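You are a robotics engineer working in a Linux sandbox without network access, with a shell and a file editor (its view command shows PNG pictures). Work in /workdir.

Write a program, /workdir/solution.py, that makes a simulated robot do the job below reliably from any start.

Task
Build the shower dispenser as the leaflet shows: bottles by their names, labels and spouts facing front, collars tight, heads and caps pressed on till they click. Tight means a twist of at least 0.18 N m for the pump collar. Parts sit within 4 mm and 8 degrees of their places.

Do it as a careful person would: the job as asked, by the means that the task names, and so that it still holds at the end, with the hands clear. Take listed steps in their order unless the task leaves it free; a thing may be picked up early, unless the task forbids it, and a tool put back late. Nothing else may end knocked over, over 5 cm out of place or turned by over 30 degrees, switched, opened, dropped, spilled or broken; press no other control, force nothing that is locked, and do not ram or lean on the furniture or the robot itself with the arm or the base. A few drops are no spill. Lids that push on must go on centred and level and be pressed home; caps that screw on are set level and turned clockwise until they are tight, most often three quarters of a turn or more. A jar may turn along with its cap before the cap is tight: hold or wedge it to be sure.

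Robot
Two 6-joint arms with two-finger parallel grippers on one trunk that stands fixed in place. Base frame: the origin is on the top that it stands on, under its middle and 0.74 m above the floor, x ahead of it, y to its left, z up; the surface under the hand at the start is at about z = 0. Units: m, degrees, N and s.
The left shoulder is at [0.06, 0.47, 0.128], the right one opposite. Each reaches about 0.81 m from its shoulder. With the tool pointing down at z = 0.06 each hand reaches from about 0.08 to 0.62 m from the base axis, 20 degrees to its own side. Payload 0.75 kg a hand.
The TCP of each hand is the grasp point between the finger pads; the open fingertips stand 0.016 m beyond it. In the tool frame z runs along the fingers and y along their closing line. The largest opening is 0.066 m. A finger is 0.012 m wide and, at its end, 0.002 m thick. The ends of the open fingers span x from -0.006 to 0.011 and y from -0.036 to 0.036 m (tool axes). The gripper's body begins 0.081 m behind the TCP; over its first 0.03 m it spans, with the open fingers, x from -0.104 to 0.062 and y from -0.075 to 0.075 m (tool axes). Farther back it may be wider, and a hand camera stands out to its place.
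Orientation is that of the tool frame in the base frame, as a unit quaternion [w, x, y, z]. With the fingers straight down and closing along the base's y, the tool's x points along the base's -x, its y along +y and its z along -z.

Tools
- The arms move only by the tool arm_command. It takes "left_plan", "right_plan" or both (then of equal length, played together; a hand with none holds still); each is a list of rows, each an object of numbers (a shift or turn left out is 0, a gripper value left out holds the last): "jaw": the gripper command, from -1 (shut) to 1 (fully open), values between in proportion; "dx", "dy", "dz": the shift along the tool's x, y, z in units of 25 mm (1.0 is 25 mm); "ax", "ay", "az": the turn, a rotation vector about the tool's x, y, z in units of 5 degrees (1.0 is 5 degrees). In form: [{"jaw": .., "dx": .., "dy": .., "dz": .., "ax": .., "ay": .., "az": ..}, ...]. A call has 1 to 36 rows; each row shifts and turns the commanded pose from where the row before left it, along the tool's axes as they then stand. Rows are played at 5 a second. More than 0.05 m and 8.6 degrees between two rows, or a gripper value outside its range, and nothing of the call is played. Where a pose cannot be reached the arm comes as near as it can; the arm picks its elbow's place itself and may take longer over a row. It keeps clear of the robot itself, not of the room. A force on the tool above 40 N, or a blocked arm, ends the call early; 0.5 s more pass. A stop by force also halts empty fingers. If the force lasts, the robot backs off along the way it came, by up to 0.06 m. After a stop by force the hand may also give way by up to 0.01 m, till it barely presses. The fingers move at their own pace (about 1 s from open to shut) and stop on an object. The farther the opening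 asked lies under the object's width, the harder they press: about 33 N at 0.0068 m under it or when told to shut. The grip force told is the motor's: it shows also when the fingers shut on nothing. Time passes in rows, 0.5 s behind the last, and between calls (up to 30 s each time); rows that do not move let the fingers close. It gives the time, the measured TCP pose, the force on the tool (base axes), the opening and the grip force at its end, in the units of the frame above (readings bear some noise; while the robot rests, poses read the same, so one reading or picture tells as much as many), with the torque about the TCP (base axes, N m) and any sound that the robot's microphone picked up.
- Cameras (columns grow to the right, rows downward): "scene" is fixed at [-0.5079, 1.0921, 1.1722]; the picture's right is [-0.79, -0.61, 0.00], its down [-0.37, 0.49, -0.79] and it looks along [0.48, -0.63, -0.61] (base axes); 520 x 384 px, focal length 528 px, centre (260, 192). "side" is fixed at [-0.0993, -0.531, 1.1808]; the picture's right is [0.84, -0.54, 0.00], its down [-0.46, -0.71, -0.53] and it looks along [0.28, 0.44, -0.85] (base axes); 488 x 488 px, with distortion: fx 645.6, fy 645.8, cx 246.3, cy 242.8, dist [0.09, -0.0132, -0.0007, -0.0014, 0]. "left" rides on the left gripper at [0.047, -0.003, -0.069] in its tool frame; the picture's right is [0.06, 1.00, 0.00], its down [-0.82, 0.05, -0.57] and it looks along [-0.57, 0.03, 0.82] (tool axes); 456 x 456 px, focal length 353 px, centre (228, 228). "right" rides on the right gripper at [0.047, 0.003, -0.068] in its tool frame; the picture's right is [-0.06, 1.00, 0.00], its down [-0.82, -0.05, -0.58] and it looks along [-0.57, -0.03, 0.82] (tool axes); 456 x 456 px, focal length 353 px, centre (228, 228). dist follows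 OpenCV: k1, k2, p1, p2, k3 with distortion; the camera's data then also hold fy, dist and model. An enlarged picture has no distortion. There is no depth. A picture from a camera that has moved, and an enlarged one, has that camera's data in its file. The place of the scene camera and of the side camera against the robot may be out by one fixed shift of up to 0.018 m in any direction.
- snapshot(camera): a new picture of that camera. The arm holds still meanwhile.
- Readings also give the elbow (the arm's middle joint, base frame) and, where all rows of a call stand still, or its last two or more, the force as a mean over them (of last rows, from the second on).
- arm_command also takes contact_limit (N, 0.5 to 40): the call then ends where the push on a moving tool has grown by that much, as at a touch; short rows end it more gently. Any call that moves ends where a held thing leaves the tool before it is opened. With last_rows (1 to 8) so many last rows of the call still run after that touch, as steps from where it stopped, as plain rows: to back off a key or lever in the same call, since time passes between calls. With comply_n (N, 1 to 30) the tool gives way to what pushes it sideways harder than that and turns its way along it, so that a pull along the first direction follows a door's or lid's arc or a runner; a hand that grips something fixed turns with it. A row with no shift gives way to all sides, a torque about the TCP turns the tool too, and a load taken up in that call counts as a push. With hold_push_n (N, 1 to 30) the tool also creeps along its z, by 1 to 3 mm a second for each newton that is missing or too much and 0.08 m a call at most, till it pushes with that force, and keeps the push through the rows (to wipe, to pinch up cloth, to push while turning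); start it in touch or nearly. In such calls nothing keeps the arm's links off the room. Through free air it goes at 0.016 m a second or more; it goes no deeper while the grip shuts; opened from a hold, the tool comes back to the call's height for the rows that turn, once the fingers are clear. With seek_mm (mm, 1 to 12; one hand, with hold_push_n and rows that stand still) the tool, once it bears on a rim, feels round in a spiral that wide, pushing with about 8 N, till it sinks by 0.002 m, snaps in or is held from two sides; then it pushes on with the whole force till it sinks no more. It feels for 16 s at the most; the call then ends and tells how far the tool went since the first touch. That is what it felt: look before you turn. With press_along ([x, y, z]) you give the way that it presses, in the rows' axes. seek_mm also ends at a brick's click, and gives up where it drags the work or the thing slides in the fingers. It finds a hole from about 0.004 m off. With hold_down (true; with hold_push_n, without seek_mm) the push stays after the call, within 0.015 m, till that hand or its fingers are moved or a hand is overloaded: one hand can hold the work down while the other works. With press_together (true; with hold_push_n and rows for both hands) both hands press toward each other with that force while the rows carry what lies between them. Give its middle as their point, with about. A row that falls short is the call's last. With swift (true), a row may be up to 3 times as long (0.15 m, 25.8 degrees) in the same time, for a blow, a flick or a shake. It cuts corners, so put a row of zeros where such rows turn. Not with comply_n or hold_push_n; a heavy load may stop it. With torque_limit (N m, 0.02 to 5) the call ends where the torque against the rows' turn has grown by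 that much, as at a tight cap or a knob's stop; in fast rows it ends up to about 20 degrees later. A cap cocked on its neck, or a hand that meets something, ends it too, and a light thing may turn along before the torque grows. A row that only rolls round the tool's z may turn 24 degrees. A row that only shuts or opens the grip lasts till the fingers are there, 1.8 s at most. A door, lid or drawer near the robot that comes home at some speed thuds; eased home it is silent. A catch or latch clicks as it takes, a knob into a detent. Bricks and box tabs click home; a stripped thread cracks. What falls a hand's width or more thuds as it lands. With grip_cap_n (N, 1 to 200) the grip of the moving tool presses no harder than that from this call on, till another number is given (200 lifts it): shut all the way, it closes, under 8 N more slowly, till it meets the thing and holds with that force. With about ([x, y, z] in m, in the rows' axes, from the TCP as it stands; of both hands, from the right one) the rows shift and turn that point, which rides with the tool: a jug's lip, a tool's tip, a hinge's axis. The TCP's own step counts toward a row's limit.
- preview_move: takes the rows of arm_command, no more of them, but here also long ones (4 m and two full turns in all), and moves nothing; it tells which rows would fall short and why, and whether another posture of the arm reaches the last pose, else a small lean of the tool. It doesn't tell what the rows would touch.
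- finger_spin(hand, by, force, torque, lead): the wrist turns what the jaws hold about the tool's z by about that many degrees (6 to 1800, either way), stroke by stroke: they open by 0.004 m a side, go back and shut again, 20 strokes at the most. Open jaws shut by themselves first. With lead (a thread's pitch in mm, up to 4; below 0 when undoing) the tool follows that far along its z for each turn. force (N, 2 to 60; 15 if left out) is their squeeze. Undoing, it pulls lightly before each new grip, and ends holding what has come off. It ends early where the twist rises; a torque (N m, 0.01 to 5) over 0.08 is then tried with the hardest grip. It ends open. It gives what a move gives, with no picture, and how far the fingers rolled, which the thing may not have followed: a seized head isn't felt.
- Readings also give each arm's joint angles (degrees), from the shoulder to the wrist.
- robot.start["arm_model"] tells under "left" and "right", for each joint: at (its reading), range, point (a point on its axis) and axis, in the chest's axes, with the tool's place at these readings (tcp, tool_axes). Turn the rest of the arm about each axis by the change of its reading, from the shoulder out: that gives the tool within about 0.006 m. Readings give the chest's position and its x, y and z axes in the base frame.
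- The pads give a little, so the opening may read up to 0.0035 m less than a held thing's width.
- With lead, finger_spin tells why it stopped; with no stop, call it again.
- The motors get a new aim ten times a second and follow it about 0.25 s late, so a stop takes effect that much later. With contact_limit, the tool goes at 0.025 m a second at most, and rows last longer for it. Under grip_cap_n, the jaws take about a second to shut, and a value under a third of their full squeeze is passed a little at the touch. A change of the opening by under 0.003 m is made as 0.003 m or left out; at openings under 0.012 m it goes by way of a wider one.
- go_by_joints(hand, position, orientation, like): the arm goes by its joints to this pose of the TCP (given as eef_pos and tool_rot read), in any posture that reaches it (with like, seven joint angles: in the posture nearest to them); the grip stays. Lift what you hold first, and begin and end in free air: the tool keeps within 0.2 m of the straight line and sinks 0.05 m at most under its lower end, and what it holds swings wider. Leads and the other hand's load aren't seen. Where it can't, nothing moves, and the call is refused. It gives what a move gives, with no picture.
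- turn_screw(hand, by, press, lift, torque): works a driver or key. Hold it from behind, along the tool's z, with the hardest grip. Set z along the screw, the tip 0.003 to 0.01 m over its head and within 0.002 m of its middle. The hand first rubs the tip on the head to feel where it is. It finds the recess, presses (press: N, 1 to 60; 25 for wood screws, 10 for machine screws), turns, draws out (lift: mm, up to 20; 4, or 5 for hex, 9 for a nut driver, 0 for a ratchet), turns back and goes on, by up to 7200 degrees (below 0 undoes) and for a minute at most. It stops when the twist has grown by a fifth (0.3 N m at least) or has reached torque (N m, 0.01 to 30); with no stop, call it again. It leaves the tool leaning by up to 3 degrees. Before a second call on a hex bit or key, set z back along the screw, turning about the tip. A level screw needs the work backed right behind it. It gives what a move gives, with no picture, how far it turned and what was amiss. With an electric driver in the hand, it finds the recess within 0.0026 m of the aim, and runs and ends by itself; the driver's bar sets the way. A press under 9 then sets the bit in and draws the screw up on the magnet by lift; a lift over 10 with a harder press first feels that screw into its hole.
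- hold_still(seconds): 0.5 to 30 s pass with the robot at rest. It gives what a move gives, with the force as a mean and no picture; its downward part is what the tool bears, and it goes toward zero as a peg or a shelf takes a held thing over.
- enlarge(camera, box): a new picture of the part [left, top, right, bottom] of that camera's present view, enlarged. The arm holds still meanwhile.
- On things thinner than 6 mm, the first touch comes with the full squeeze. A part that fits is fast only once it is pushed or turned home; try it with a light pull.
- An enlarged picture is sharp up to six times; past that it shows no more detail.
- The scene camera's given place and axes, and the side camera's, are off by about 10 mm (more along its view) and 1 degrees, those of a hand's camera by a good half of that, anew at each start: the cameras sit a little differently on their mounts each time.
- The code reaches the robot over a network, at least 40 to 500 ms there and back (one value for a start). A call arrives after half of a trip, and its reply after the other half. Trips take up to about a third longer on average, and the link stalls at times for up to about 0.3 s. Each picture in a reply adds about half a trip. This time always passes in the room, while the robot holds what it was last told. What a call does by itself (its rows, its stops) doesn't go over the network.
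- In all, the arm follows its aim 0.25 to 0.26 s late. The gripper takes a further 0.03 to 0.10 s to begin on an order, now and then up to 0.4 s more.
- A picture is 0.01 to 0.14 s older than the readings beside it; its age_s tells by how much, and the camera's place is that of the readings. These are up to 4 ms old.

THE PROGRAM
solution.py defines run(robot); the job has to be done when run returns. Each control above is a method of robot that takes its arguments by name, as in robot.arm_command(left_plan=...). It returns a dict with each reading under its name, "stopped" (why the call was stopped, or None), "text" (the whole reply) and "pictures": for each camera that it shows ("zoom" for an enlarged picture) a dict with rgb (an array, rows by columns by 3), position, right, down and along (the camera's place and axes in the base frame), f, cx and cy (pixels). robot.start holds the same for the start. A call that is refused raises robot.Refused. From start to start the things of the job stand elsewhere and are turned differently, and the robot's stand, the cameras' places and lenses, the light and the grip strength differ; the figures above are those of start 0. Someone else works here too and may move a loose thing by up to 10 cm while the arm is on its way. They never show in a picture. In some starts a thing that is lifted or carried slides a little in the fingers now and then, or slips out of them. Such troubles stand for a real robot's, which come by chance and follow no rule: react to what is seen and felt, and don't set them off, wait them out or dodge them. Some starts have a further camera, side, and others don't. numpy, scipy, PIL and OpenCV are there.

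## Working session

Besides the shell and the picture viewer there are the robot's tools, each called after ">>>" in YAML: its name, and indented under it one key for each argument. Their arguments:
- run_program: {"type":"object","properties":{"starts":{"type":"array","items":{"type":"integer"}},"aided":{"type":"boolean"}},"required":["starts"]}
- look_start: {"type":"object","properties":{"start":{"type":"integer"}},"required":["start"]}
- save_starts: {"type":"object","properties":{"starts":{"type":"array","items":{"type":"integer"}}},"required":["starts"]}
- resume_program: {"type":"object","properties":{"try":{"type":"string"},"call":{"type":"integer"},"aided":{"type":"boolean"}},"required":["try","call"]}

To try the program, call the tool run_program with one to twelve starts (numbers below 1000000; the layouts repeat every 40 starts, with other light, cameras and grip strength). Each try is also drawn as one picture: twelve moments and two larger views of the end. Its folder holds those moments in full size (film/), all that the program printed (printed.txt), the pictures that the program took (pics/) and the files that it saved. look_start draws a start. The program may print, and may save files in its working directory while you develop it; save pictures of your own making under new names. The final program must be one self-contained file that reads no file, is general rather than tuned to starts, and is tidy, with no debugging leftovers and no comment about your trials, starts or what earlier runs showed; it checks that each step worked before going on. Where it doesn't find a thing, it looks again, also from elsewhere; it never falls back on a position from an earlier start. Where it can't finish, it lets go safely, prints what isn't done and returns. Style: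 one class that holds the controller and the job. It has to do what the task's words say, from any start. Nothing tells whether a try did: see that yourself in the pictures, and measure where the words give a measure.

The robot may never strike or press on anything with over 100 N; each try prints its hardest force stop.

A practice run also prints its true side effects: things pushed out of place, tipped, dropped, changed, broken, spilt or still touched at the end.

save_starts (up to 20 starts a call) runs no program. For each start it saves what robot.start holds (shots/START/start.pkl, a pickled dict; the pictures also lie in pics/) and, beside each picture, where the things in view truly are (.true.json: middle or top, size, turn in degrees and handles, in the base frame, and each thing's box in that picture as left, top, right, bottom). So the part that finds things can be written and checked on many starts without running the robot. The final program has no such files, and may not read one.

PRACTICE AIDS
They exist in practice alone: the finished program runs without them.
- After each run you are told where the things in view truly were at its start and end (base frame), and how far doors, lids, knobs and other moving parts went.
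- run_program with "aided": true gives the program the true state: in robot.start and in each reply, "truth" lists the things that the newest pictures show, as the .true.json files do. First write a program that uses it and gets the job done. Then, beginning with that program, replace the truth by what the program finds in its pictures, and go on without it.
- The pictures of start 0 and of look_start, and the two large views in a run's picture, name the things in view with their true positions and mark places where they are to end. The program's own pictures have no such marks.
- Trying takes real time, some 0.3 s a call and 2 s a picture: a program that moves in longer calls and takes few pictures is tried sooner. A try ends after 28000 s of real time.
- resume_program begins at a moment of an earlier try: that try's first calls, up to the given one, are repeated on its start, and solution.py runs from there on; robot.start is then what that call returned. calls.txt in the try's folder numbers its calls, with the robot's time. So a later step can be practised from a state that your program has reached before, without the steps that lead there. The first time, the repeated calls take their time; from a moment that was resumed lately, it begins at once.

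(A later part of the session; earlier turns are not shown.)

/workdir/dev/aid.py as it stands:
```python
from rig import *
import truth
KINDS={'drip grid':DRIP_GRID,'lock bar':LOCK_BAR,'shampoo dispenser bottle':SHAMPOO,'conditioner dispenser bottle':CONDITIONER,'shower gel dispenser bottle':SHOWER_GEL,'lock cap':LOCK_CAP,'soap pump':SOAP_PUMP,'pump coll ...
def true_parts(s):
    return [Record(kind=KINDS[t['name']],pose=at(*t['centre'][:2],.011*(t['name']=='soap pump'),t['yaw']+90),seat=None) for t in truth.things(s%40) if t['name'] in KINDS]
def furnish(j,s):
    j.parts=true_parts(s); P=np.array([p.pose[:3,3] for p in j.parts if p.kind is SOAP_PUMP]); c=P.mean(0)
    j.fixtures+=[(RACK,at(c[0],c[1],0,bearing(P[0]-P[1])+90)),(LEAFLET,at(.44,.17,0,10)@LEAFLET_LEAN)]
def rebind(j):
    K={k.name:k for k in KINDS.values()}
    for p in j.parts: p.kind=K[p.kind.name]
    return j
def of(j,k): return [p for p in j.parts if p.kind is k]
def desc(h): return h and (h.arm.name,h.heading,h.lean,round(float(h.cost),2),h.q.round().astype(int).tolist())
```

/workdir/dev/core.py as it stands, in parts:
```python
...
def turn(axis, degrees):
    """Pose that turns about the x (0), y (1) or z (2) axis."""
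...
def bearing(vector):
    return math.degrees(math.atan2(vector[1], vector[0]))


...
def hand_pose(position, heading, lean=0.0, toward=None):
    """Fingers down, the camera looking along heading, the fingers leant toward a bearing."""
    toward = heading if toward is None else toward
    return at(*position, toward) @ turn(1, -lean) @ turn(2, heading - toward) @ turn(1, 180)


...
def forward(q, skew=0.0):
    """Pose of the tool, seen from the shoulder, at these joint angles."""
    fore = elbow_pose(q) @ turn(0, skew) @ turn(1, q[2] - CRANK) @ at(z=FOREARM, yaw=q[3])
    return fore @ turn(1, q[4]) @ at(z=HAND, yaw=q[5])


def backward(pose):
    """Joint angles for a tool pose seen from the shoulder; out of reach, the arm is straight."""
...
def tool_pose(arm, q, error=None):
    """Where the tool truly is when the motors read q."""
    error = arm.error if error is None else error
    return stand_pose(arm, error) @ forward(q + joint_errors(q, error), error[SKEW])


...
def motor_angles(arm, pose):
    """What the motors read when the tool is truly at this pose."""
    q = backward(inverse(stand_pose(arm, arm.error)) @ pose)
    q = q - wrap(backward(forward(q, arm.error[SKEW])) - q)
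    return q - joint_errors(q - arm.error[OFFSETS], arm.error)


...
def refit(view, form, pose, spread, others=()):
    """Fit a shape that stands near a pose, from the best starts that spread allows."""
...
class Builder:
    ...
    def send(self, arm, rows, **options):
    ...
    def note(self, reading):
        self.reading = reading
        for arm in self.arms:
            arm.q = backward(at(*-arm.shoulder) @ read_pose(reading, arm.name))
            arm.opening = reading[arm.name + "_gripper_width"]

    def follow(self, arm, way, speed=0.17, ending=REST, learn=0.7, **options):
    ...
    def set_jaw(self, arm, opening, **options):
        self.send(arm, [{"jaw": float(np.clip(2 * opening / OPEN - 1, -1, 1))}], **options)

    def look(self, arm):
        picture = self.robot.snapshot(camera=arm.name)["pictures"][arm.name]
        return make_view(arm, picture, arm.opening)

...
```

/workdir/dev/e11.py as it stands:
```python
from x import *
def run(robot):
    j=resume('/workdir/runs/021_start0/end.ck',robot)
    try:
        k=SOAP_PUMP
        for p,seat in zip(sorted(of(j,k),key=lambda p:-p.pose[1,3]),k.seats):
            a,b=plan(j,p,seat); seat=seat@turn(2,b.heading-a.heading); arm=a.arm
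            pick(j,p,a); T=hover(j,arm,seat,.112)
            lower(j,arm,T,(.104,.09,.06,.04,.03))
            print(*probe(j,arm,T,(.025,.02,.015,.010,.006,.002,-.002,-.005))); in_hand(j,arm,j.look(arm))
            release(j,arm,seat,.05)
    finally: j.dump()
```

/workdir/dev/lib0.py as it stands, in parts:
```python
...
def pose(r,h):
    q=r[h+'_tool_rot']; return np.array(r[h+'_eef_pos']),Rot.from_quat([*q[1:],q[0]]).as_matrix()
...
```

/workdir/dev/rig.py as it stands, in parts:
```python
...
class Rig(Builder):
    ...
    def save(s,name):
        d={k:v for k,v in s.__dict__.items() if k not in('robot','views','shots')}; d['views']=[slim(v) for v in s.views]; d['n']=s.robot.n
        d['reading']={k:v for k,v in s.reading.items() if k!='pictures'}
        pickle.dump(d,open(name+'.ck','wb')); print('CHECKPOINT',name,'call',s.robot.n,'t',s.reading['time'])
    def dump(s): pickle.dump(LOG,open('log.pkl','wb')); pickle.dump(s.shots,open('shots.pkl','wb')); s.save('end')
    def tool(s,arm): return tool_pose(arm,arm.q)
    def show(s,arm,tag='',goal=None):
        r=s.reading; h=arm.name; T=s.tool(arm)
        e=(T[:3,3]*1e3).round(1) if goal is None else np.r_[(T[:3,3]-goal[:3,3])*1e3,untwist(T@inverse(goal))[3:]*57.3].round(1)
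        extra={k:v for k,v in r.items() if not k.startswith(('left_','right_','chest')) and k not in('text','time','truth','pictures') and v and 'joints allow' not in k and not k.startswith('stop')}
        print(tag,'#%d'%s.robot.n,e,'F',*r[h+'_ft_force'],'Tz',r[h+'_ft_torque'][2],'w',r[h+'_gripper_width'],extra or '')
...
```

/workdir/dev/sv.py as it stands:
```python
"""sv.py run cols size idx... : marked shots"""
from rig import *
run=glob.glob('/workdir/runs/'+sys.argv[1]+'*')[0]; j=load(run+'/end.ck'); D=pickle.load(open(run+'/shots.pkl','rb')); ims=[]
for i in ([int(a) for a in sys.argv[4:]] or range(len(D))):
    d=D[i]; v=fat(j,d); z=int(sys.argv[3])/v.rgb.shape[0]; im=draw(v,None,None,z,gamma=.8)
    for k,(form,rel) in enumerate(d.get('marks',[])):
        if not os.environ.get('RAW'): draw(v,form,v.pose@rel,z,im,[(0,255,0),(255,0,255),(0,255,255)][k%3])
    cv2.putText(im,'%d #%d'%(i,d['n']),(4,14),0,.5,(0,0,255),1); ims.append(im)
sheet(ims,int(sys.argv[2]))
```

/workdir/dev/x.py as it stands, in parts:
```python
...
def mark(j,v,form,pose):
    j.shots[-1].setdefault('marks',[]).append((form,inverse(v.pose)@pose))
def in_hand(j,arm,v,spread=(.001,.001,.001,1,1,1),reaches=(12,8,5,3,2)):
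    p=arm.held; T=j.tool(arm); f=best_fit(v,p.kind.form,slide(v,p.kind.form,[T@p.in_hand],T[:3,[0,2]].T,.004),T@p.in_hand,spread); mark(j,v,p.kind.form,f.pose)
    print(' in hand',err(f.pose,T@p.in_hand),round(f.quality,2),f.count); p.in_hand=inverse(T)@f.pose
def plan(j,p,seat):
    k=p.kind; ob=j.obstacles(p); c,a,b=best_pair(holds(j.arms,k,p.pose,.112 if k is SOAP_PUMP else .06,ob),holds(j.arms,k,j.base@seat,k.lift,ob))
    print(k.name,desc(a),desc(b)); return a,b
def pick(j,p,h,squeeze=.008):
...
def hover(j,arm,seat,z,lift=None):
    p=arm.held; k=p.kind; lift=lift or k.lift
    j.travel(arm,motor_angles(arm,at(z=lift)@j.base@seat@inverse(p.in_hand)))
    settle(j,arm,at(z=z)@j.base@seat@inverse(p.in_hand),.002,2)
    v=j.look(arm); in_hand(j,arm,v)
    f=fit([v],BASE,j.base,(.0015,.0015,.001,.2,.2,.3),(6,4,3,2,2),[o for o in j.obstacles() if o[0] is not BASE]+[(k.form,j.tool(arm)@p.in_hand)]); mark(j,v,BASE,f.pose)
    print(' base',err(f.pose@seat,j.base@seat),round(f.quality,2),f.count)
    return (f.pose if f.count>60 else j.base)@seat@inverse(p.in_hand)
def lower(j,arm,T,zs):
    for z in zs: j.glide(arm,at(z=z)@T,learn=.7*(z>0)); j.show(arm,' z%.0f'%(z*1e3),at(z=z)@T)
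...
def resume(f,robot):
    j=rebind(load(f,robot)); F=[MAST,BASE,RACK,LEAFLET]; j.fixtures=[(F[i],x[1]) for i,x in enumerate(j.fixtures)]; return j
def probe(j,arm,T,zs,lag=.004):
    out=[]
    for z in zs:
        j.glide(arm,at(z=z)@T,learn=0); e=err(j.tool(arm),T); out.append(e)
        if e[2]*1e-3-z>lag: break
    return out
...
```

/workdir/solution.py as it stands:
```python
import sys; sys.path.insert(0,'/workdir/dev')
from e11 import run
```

```bash
cd /workdir/dev; head -40 ../runs/022_start0/printed.txt | cut -c1-250 | grep -v -E "^ (down|settle|z)"; python3 sv.py 022 4 420 0 2 3 5 12 13 14 15
```

```text
pump ('right', 285, 40, 2.84, [45, 16, 97, -36, 44, 67]) ('right', 330, 40, 2.53, [68, 33, 65, -6, 45, 15])
hover #400 [-0.6  0.9 -1.   0.2  0.4  0.3] F 7.4 7.4 0.2 Tz -0.1 w 0.066 
 seen [ 2.3 -0.6 -0.1  0.  -0.   0. ] 0.54 48
shut #407 [ 0.4 -0.1  0.6  0.   0.1 -0.1] F -0.6 -0.9 4.9 Tz -0.05 w 0.0109 
 in hand [-0.   0.3  0.6  0.4  0.1  0. ] 0.47 67
 up #409 [-0.1 -0.5 -5.4 -0.5  0.5  0.1] F -1.4 1.0 -4.6 Tz 0.05 w 0.0109 
 up #410 [-0.3 -0.5 -2.  -0.2  0.1 -0.1] F 1.0 0.2 -5.0 Tz 0.09 w 0.0109 
 in hand [-0.1  0.2  0.3  0.1 -0.  -0. ] 0.46 67
 in hand [-0.6  0.6 -0.6 -0.2  0.3 -0. ] 0.43 67
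 base [0. 0. 0. 0. 0. 0.] 0.0 0
[-0.3 -0.2 26.9  0.3  0.1 -0.2] [-0.1  0.1 22.3  0.4 -0.1 -0.1] [-0.6 -0.1 18.2  0.4 -0.  -0.3] [-0.3 -0.1 13.8  0.3 -0.1 -0.2] [-0.2 -0.8  6.  -0.2  0.  -0.2] [-0.5 -0.1  1.7  0.  -0.2 -0. ] [-0.1  0.4  1.2  0.3 -0.1 -0.2] [ 0.   0.9  0.2  0.6 -0.4 
 in hand [-0.2 -0.1  0.3  0.2  0.2  0. ] 0.45 67
open #430 [300.3 117.1 155.8] F -1.1 -1.4 1.5 Tz 0.01 w 0.0218 
 placed [-0.3  0.1  1.   0.4 -0.2 -0. ] 0.6 45
 TRUE {'centre': [0.3, 0.123, 0.1], 'yaw': -46.0, 'tilt': 0, 'foot_top_z': [0.037, 0.163]}
pump ('right', 315, 30, 1.85, [30, 9, 103, 6, 41, -4]) ('right', 330, 30, 1.28, [64, 24, 75, -1, 53, 9])
hover #434 [ 0.4  1.8  1.1  0.9  0.5 -0. ] F 8.4 5.3 2.1 Tz 0.04 w 0.0657 
 seen [ 1.9 -0.7  0.6  0.   0.   0. ] 0.66 53
shut #441 [-0.3  0.8  0.   0.1  0.1  0.2] F 0.8 0.6 4.2 Tz 0.05 w 0.0106 
 in hand [-0.3  0.7  0.4 -0.1  0.4  0. ] 0.37 69
 up #443 [-1.1 -0.5 -3.1 -0.4  0.4  0.3] F 2.5 2.1 -3.0 Tz 0.01 w 0.0106 
 up #444 [ 0.8 -0.8 -2.8 -0.2  0.3 -0.3] F -0.8 -0.2 -5.3 Tz -0.05 w 0.0106 
 in hand [-0.4  0.4 -0.2  0.4  0.2 -0. ] 0.44 69
 in hand [-0.3  0.2  0.7 -0.   0.2 -0. ] 0.51 69
 base [0. 0. 0. 0. 0. 0.] 0.0 0
```

View /workdir/view/a.png

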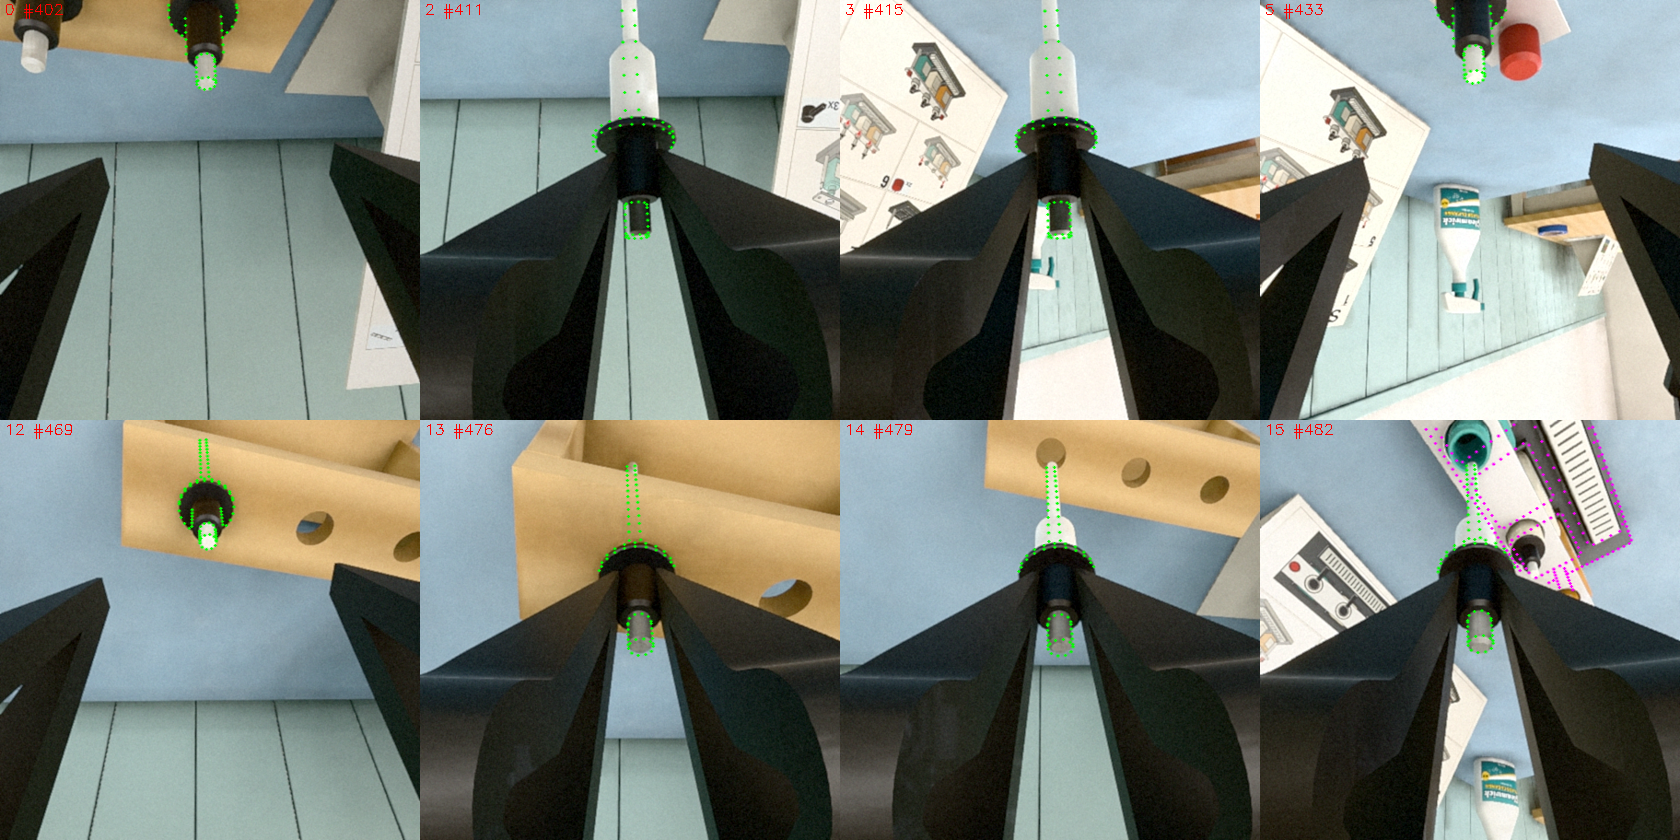

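```bash
cd /workdir
cd dev; cat > e12.py <<'E'
from x import *
def both(j,p):
    for t in j.robot.truth:
        if 'centre' in t and norm(np.array(t['centre'][:2])-p.pose[:2,3])<.02: print('   ',t['name'][-8:],t['centre'],t.get('yaw'),t.get('tilt'),{k:v for k,v in t.items() if k not in('name','size','box','centre','yaw','tilt')})
def run(robot):
    j=resume('/workdir/runs/022_start0/end.ck',robot)
    try:
        k=PUMP_COLLAR; p=sorted(of(j,k),key=lambda p:-p.pose[1,3])[2]; seat=k.seats[2]
        a,b=plan(j,p,seat); a.lean=0; seat=seat@turn(2,b.heading-a.heading); arm=a.arm
        pick(j,p,a); T=hover(j,arm,seat,.06)
        lower(j,arm,T,(.05,.044)); j.save('over')
        print(*probe(j,arm,T,(.038,.033,.028,.02,.015,.010,.006,.002,-.002,-.005))); in_hand(j,arm,j.look(arm)); p.pose=j.base@seat; both(j,p); j.save('on')
        for i in range(3):
            j.note(j.robot.finger_spin(hand=arm.name,by=720,force=15,torque=.25,lead=3)); print(j.reading['text'][-500:]); j.show(arm,'spun',T); j.look(arm); both(j,p)
            if j.reading['stopped'] or 'twist' in j.reading['text']: break
    finally: j.dump()
E
sed -i 's/e11/e12/' ../solution.py
```

```text
(no output)
```

>>> resume_program:
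  try: "022_start0"
  call: 500
  aided: true

```text
start 0: the program ran to its end; ended at 951 s after 29 calls; force stops 0; side effects: shower collar3 is still touched; picture: runs/023_start0/film.png
truly, at the start (base frame, m): lock bar middle [0.311, 0.341, 0.004], turned -95.0 degrees; drip grid middle [0.186, 0.314, 0.007], turned -82.0 degrees; shampoo dispenser bottle middle [0.391, 0.299, 0.056], turned 84.0 degrees; soap pump middle [0.478, -0.16, 0.074], turned -100.0 degrees; conditioner dispenser bottle middle [0.422, 0.369, 0.056], turned 12.0 degrees; soap pump middle [0.469, -0.21, 0.074], turned -100.0 degrees; shower gel dispenser bottle middle [0.393, 0.166, 0.056], turned -171.0 degrees; soap pump middle [0.46, -0.259, 0.074], turned -100.0 degrees; pump collar middle [0.313, -0.155, 0.008], turned -59.0 degrees; pump head middle [0.244, -0.125, 0.009], turned -80.0 degrees; pump collar middle [0.376, -0.187, 0.008], turned -70.0 degrees; pump head middle [0.107, -0.215, 0.009], turned -121.0 degrees; pump collar middle [0.336, -0.307, 0.008], turned -54.0 degrees; pump head middle [0.203, -0.206, 0.009], turned -59.0 degrees; lock cap middle [0.147, 0.095, 0.008], turned -50.0 degrees; lock cap middle [0.157, -0.034, 0.008], turned -61.0 degrees
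truly, at the end (base frame, m): lock bar middle [0.3, 0.05, 0.115], turned 90.0 degrees; drip grid middle [0.244, 0.05, 0.029], turned -90.0 degrees; shampoo dispenser bottle middle [0.3, 0.122, 0.078], turned -90.0 degrees; soap pump middle [0.3, 0.123, 0.1], turned -46.0 degrees; conditioner dispenser bottle middle [0.3, 0.05, 0.078], turned -90.0 degrees; soap pump middle [0.301, 0.05, 0.1], turned -76.0 degrees; shower gel dispenser bottle middle [0.301, -0.023, 0.078], turned -91.0 degrees; soap pump middle [0.301, -0.023, 0.1], turned -50.0 degrees; pump collar middle [0.313, -0.155, 0.008], turned -59.0 degrees; pump head middle [0.244, -0.125, 0.009], turned -80.0 degrees; pump collar middle [0.376, -0.187, 0.008], turned -70.0 degrees; pump head middle [0.107, -0.215, 0.009], turned -121.0 degrees; pump collar middle [0.302, -0.023, 0.139], turned -165.0 degrees; pump head middle [0.203, -0.206, 0.009], turned -59.0 degrees; lock cap middle [0.3, 0.163, 0.127], turned 46.0 degrees; lock cap middle [0.3, -0.063, 0.127], turned 150.0 degrees
9 -0.1 -0.2] F 2.0 1.0 3.3 Tz 0.04 w 0.066 
 seen [ 3.1  0.4  0.2  0.   0.  -0. ] 0.65 48
 down #505 [-1.3 -0.4 -1.2  0.   0.2  0. ] F 2.8 0.3 3.1 Tz 0.03 w 0.0479 
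 down #506 [-0.4  0.4  0.8  0.2  0.1 -0. ] F 0.3 -0.8 2.3 Tz 0.03 w 0.0479 
 settle #507 [-0.1  0.6  0.2 -0.2  0.1  0.1] F 0.0 1.1 2.9 Tz -0.02 w 0.0479 
shut #508 [-0.3  0.3 -0.5 -0.1  0.   0.1] F 1.1 -0.9 5.2 Tz -0.02 w 0.0304 
 in hand [-0.   0.7 -0.1 -0.  -0.3  0. ] 0.98 40
 up #510 [-1.9 -0.9 -1.4 -0.1  0.2 -0.1] F -1.9 -1.2 -6.0 Tz -0.03 w 0.0304 
 up #511 [ 1.1 -0.3 -0.  -0.1  0.   0.1] F 2.5 0.8 -3.8 Tz 0.0 w 0.0304 
 in hand [ 0.1 -0.4  0.5  0.1 -0.1  0. ] 0.46 40
 settle #514 [-0.5  0.3 -2.9 -0.2 -0.2  0.1] F -2.5 -4.4 -1.0 Tz 0.03 w 0.0304 
 settle #515 [-0.1  1.  -0.7 -0.2 -0.2  0.2] F 0.9 0.3 1.8 Tz 0.01 w 0.0304 
 in hand [0.2 0.2 0.  0.3 0.2 0. ] 0.67 40
 base [ 0.1  0.2 -0.  -0.1 -0.  -0.1] 0.86 66
 z50 #517 [ 0.9  0.8 -2.6 -0.1  0.3  0.1] F 6.1 10.4 1.8 Tz 0.05 w 0.0304 
 z44 #518 [ 0.9 -0.9 -1.   0.  -0.  -0.2] F 7.6 12.1 2.6 Tz 0.05 w 0.0304 
CHECKPOINT over call 518 t 901.6
[ 0.1 -0.9 39.1 -0.1  0.1 -0.1] [-0.7 -1.1 33.2 -0.3 -0.  -0. ] [-0.3 -0.3 29.8  0.  -0.2  0. ] [-0.4 -0.5 21.8 -0.2 -0.1  0.1] [-0.5 -0.9 17.  -0.1 -0.1  0. ] [-0.4 -0.7 11.1  0.1  0.   0.1] [-0.3 -0.6 10.   0.1  0.  -0.1] [-0.3 -0.4 10.   0.3 -0.2 -0.2]
 in hand [-0.1 -0.2  0.1  0.4  0.2  0. ] 0.81 40
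    r bottle [0.3, -0.022, 0.078] -90.0 0 {'foot_top_z': [0.022, 0.134]}
    oap pump [0.299, -0.023, 0.1] -49.0 0 {'foot_top_z': [0.037, 0.163]}
    p collar [0.3, -0.022, 0.14] 15.0 0 {'foot_top_z': [0.132, 0.148]}
CHECKPOINT on call 527 t 916.0
 0.1568]
right_tool_rot: [-0.007, 0.845, 0.534, -0.035]
right_ft_force: [1.8, 4.7, 3.0]
right_ft_torque: [0.07, -0.14, 0.02]
right_gripper_width: 0.0314
right_gripper_force: 17.1
right_joint angles: [59.8, 32.7, 0.0, 55.8, 2.5, 94.7, 175.3]
right_elbow: [0.1669, -0.2869, 0.3481]
chest position: [-0.0001, -0.0001, 0.128]
chest axes: [[1.0, 0.0, 0.0], [0.0, 1.0, 0.0], [0.0, 0.0, 1.0]]
stops so far: 2, the hardest at 41 N
fingers rolled: 183.0
strokes: 5
stopped: the arm has no room for the strokes
spun #528 [  1.5  -5.7  17.2  -0.    2.2 157.3] F 1.8 4.7 3.0 Tz 0.02 w 0.0314 {'fingers rolled': 183.0, 'strokes': 5}
    r bottle [0.301, -0.023, 0.078] -91.0 1 {'foot_top_z': [0.022, 0.135]}
    oap pump [0.301, -0.023, 0.1] -50.0 1 {'foot_top_z': [0.037, 0.164]}
    p collar [0.302, -0.023, 0.139] -165.0 1 {'foot_top_z': [0.13, 0.147]}
CHECKPOINT end call 529 t 950.6
```

```bash
cd /workdir
cd dev; cat > e13.py <<'E'
from e12 import *
def run(robot):
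    j=resume('/workdir/runs/023_start0/on.ck',robot); arm=j.arms[1]; p=arm.held
    try:
        C=j.tool(arm)@p.in_hand; arm.held=None; c=C[:3,3].copy(); j.follow(arm,[arm.q],learn=0); out=False
        for i in range(5):
            j.set_jaw(arm,.042,grip_cap_n=200)
            T=hand_pose(c+[0,0,.003+.0163],bearing(c-arm.shoulder)); q=motor_angles(arm,T); q[5]=-150
            j.follow(arm,[q]); j.follow(arm,[q],ending=SHIVER+REST); j.show(arm,'back',tool_pose(arm,q))
            v=j.look(arm); f=refit(v,COLLAR,at(*c),(.001,.001,.001,1,1,0)); mark(j,v,COLLAR,f.pose); print(err(f.pose,at(*c)),f.quality,f.pose[2,3]); c=f.pose[:3,3].copy(); both(j,p)
            if out: break
            j.set_jaw(arm,0,grip_cap_n=12); print(j.reading['right_gripper_force']); o=[]
            for s in range(6):
                rows=[{'az':2.,'dz':3/36/25}]*5
                for r in rows: arm.command=backward(forward(arm.command)@at(z=r['dz']*.025,yaw=r['az']*5))
                ok=j.send(arm,rows,torque_limit=.2); o.append((round(arm.q[5]),round(float(arm.command[5]-arm.q[5]),1),j.reading['right_ft_torque'][2],j.reading['right_ft_force'][2]))
                if not ok: out=True; break
            print(*o); c[2]-=.003*(arm.q[5]+150)/360
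            if out: j.save('tight')
    finally: j.dump()
E
sed -i 's/e12/e13/' ../solution.py
```

```text
(no output)
```

>>> resume_program:
  try: "023_start0"
  call: 527
  aided: true

```text
start 0: the program ran to its end; ended at 1030 s after 53 calls; force stops 0; side effects: none; picture: runs/024_start0/film.png
truly, at the start (base frame, m): lock bar middle [0.311, 0.341, 0.004], turned -95.0 degrees; drip grid middle [0.186, 0.314, 0.007], turned -82.0 degrees; shampoo dispenser bottle middle [0.391, 0.299, 0.056], turned 84.0 degrees; soap pump middle [0.478, -0.16, 0.074], turned -100.0 degrees; conditioner dispenser bottle middle [0.422, 0.369, 0.056], turned 12.0 degrees; soap pump middle [0.469, -0.21, 0.074], turned -100.0 degrees; shower gel dispenser bottle middle [0.393, 0.166, 0.056], turned -171.0 degrees; soap pump middle [0.46, -0.259, 0.074], turned -100.0 degrees; pump collar middle [0.313, -0.155, 0.008], turned -59.0 degrees; pump head middle [0.244, -0.125, 0.009], turned -80.0 degrees; pump collar middle [0.376, -0.187, 0.008], turned -70.0 degrees; pump head middle [0.107, -0.215, 0.009], turned -121.0 degrees; pump collar middle [0.336, -0.307, 0.008], turned -54.0 degrees; pump head middle [0.203, -0.206, 0.009], turned -59.0 degrees; lock cap middle [0.147, 0.095, 0.008], turned -50.0 degrees; lock cap middle [0.157, -0.034, 0.008], turned -61.0 degrees
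truly, at the end (base frame, m): lock bar middle [0.325, 0.066, 0.115], turned 101.0 degrees; drip grid middle [0.27, 0.054, 0.029], turned -79.0 degrees; shampoo dispenser bottle middle [0.311, 0.135, 0.078], turned -79.0 degrees; soap pump middle [0.31, 0.136, 0.1], turned -35.0 degrees; conditioner dispenser bottle middle [0.325, 0.065, 0.078], turned -79.0 degrees; soap pump middle [0.324, 0.064, 0.1], turned -65.0 degrees; shower gel dispenser bottle middle [0.338, -0.006, 0.078], turned -82.0 degrees; soap pump middle [0.337, -0.005, 0.1], turned -42.0 degrees; pump collar middle [0.313, -0.155, 0.008], turned -59.0 degrees; pump head middle [0.244, -0.125, 0.009], turned -80.0 degrees; pump collar middle [0.376, -0.187, 0.008], turned -70.0 degrees; pump head middle [0.107, -0.215, 0.009], turned -121.0 degrees; pump collar middle [0.338, -0.006, 0.131], turned 19.0 degrees; pump head middle [0.203, -0.206, 0.009], turned -59.0 degrees; lock cap middle [0.303, 0.176, 0.127], turned 56.0 degrees; lock cap middle [0.345, -0.047, 0.129], turned 163.0 degrees
back #531 [-0.2  0.3  1.4  0.1 -0.2  0.2] F -2.1 -1.9 0.5 Tz 0.04 w 0.0422 
[ 0.3 -0.2  0.2  0.2 -0.2  0. ] 0.801408483957251 0.13236646567108665
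    r bottle [0.3, -0.023, 0.078] -90.0 0 {'foot_top_z': [0.022, 0.134]}
    oap pump [0.299, -0.023, 0.1] -49.0 0 {'foot_top_z': [0.037, 0.163]}
    p collar [0.3, -0.023, 0.14] 15.0 0 {'foot_top_z': [0.132, 0.148]}
10.1
(-101, 0.5, 0.03, 0.8) (-50, 0.3, 0.03, 2.4) (-1, 0.6, 0.03, 0.2) (49, 0.6, 0.04, 2.1) (99, 0.6, 0.02, 1.7) (149, 0.5, 0.04, -0.2)
back #543 [-0.2 -1.3 -1.9 -0.5  0.4  0.1] F 6.2 10.1 2.0 Tz 0.02 w 0.0419 
[ 0.5  0.5 -0.3  0.1 -0.1 -0. ] 0.7589455395936966 0.12957860442008565
    r bottle [0.3, -0.022, 0.078] -93.0 0 {'foot_top_z': [0.022, 0.134]}
    oap pump [0.3, -0.023, 0.1] -52.0 0 {'foot_top_z': [0.037, 0.163]}
    p collar [0.3, -0.022, 0.138] 77.0 0 {'foot_top_z': [0.13, 0.146]}
9.3
(-101, 0.7, 0.03, -0.5) (-51, 0.7, 0.05, 0.2) (-1, 0.9, 0.05, -0.4) (49, 0.7, 0.03, -0.1) (99, 0.8, 0.07, 1.0) (149, 0.6, 0.08, -0.6)
back #555 [1.1 0.4 1.4 0.1 0.1 0.2] F 5.9 10.0 1.8 Tz -0.01 w 0.0419 
[-0.4 -0.1  0.3  0.2 -0.4  0. ] 0.8483852682014307 0.12737873638101607
    r bottle [0.3, -0.022, 0.078] -93.0 0 {'foot_top_z': [0.022, 0.134]}
    oap pump [0.299, -0.023, 0.1] -52.0 0 {'foot_top_z': [0.037, 0.163]}
    p collar [0.3, -0.022, 0.135] 139.0 0 {'foot_top_z': [0.127, 0.143]}
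10.3
(-101, 0.6, 0.06, -0.6) (-51, 0.7, 0.03, 0.1) (-1, 0.7, 0.04, 1.1) (49, 0.6, 0.05, 1.9) (99, 0.7, 0.07, 1.1) (149, 0.7, 0.03, 2.0)
back #567 [-0.  -0.   0.3 -0.1 -0.1  0.5] F -4.1 -7.1 -2.6 Tz 0.05 w 0.0422 
[-0.7 -0.1  0.2  0.4 -0.5 -0. ] 0.7602922121683756 0.12505839141933695
    r bottle [0.299, -0.023, 0.078] -93.0 0 {'foot_top_z': [0.022, 0.134]}
    oap pump [0.299, -0.022, 0.1] -53.0 0 {'foot_top_z': [0.037, 0.163]}
    p collar [0.299, -0.023, 0.133] -160.0 0 {'foot_top_z': [0.125, 0.141]}
10.3
stopped: stopped in row 4 (right hand): the held thing left the tool; the commanded pose is now the measured one
  HEARD pop #575
(-101, 0.5, 0.08, 5.6) (-51, 0.9, 0.05, 2.0) (-1, 0.9, 0.07, 2.4) (49, 1.1, 0.28, 5.0) (100, 0.4, -0.01, 0.3) (134, 0.0, 0.09, -0.7)
CHECKPOINT tight call 575 t 1016.0
back #579 [ 0.2  0.  -0.5  0.1 -0.1  0.3] F -2.0 -3.9 0.0 Tz 0.04 w 0.0419 
[-0.7 -0.3  0.3  0.1 -0.3  0. ] 0.14213533497725925 0.12299439232036152
CHECKPOINT end call 580 t 1030.0
```

```bash
cd /workdir; ls; ls src dev; wc -l src/*.py dev/*.py
```

```text
dev
pics
runs
shots
solution.py
src
start0
view
dev:
S13.pkl
__pycache__
a1.py
a2.py
a3.py
a4.py
a5.py
aid.py
b1.py
b2.py
b3.py
b4.py
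b5.py
b6.py
build.py
c1.py
c10.py
c11.py
c12.py
c13.py
c14.py
c15.py
c2.py
c3.py
c4.py
c5.py
c6.py
c7.py
c8.py
c9.py
cal.pkl
collect.py
core.py
e1.py
e10.py
e11.py
e12.py
e13.py
e2.py
e3.py
e4.py
e5.py
e6.py
e7.py
e8.py
e9.py
f1.py
f2.py
f3.py
f4.py
lib0.py
m.py
mont.py
off.py
p1.py
pf.py
post.pkl
rig.py
sv.py
top.py
tr.py
tray8.pkl
tray8b.pkl
truth.py
vis0.py
x.py

src:
00_head.py
10_geometry.py
20_shapes.py
22_parts.py
24_kinds.py
30_vision.py
35_motion.py
37_planning.py
40_job.py
    10 src/00_head.py
   165 src/10_geometry.py
   123 src/20_shapes.py
    55 src/22_parts.py
    22 src/24_kinds.py
   218 src/30_vision.py
    74 src/35_motion.py
    99 src/37_planning.py
   113 src/40_job.py
    27 dev/a1.py
    50 dev/a2.py
    36 dev/a3.py
    25 dev/a4.py
    14 dev/a5.py
    14 dev/aid.py
    22 dev/b1.py
    32 dev/b2.py
    10 dev/b3.py
    30 dev/b4.py
    12 dev/b5.py
     9 dev/b6.py
     4 dev/build.py
    22 dev/c1.py
    25 dev/c10.py
    20 dev/c11.py
    20 dev/c12.py
    23 dev/c13.py
    27 dev/c14.py
    11 dev/c15.py
    10 dev/c2.py
    21 dev/c3.py
    14 dev/c4.py
     7 dev/c5.py
    27 dev/c6.py
    20 dev/c7.py
    12 dev/c8.py
    13 dev/c9.py
    27 dev/collect.py
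   879 dev/core.py
    21 dev/e1.py
    19 dev/e10.py
    12 dev/e11.py
    16 dev/e12.py
    20 dev/e13.py
    28 dev/e2.py
    12 dev/e3.py
     3 dev/e4.py
    14 dev/e5.py
    12 dev/e6.py
    13 dev/e7.py
    11 dev/e8.py
    12 dev/e9.py
    18 dev/f1.py
    27 dev/f2.py
    14 dev/f3.py
    11 dev/f4.py
    63 dev/lib0.py
    10 dev/m.py
    13 dev/mont.py
    16 dev/off.py
     8 dev/p1.py
    20 dev/pf.py
    60 dev/rig.py
     9 dev/sv.py
    24 dev/top.py
    11 dev/tr.py
    32 dev/truth.py
    93 dev/vis0.py
    59 dev/x.py
  3023 total
```

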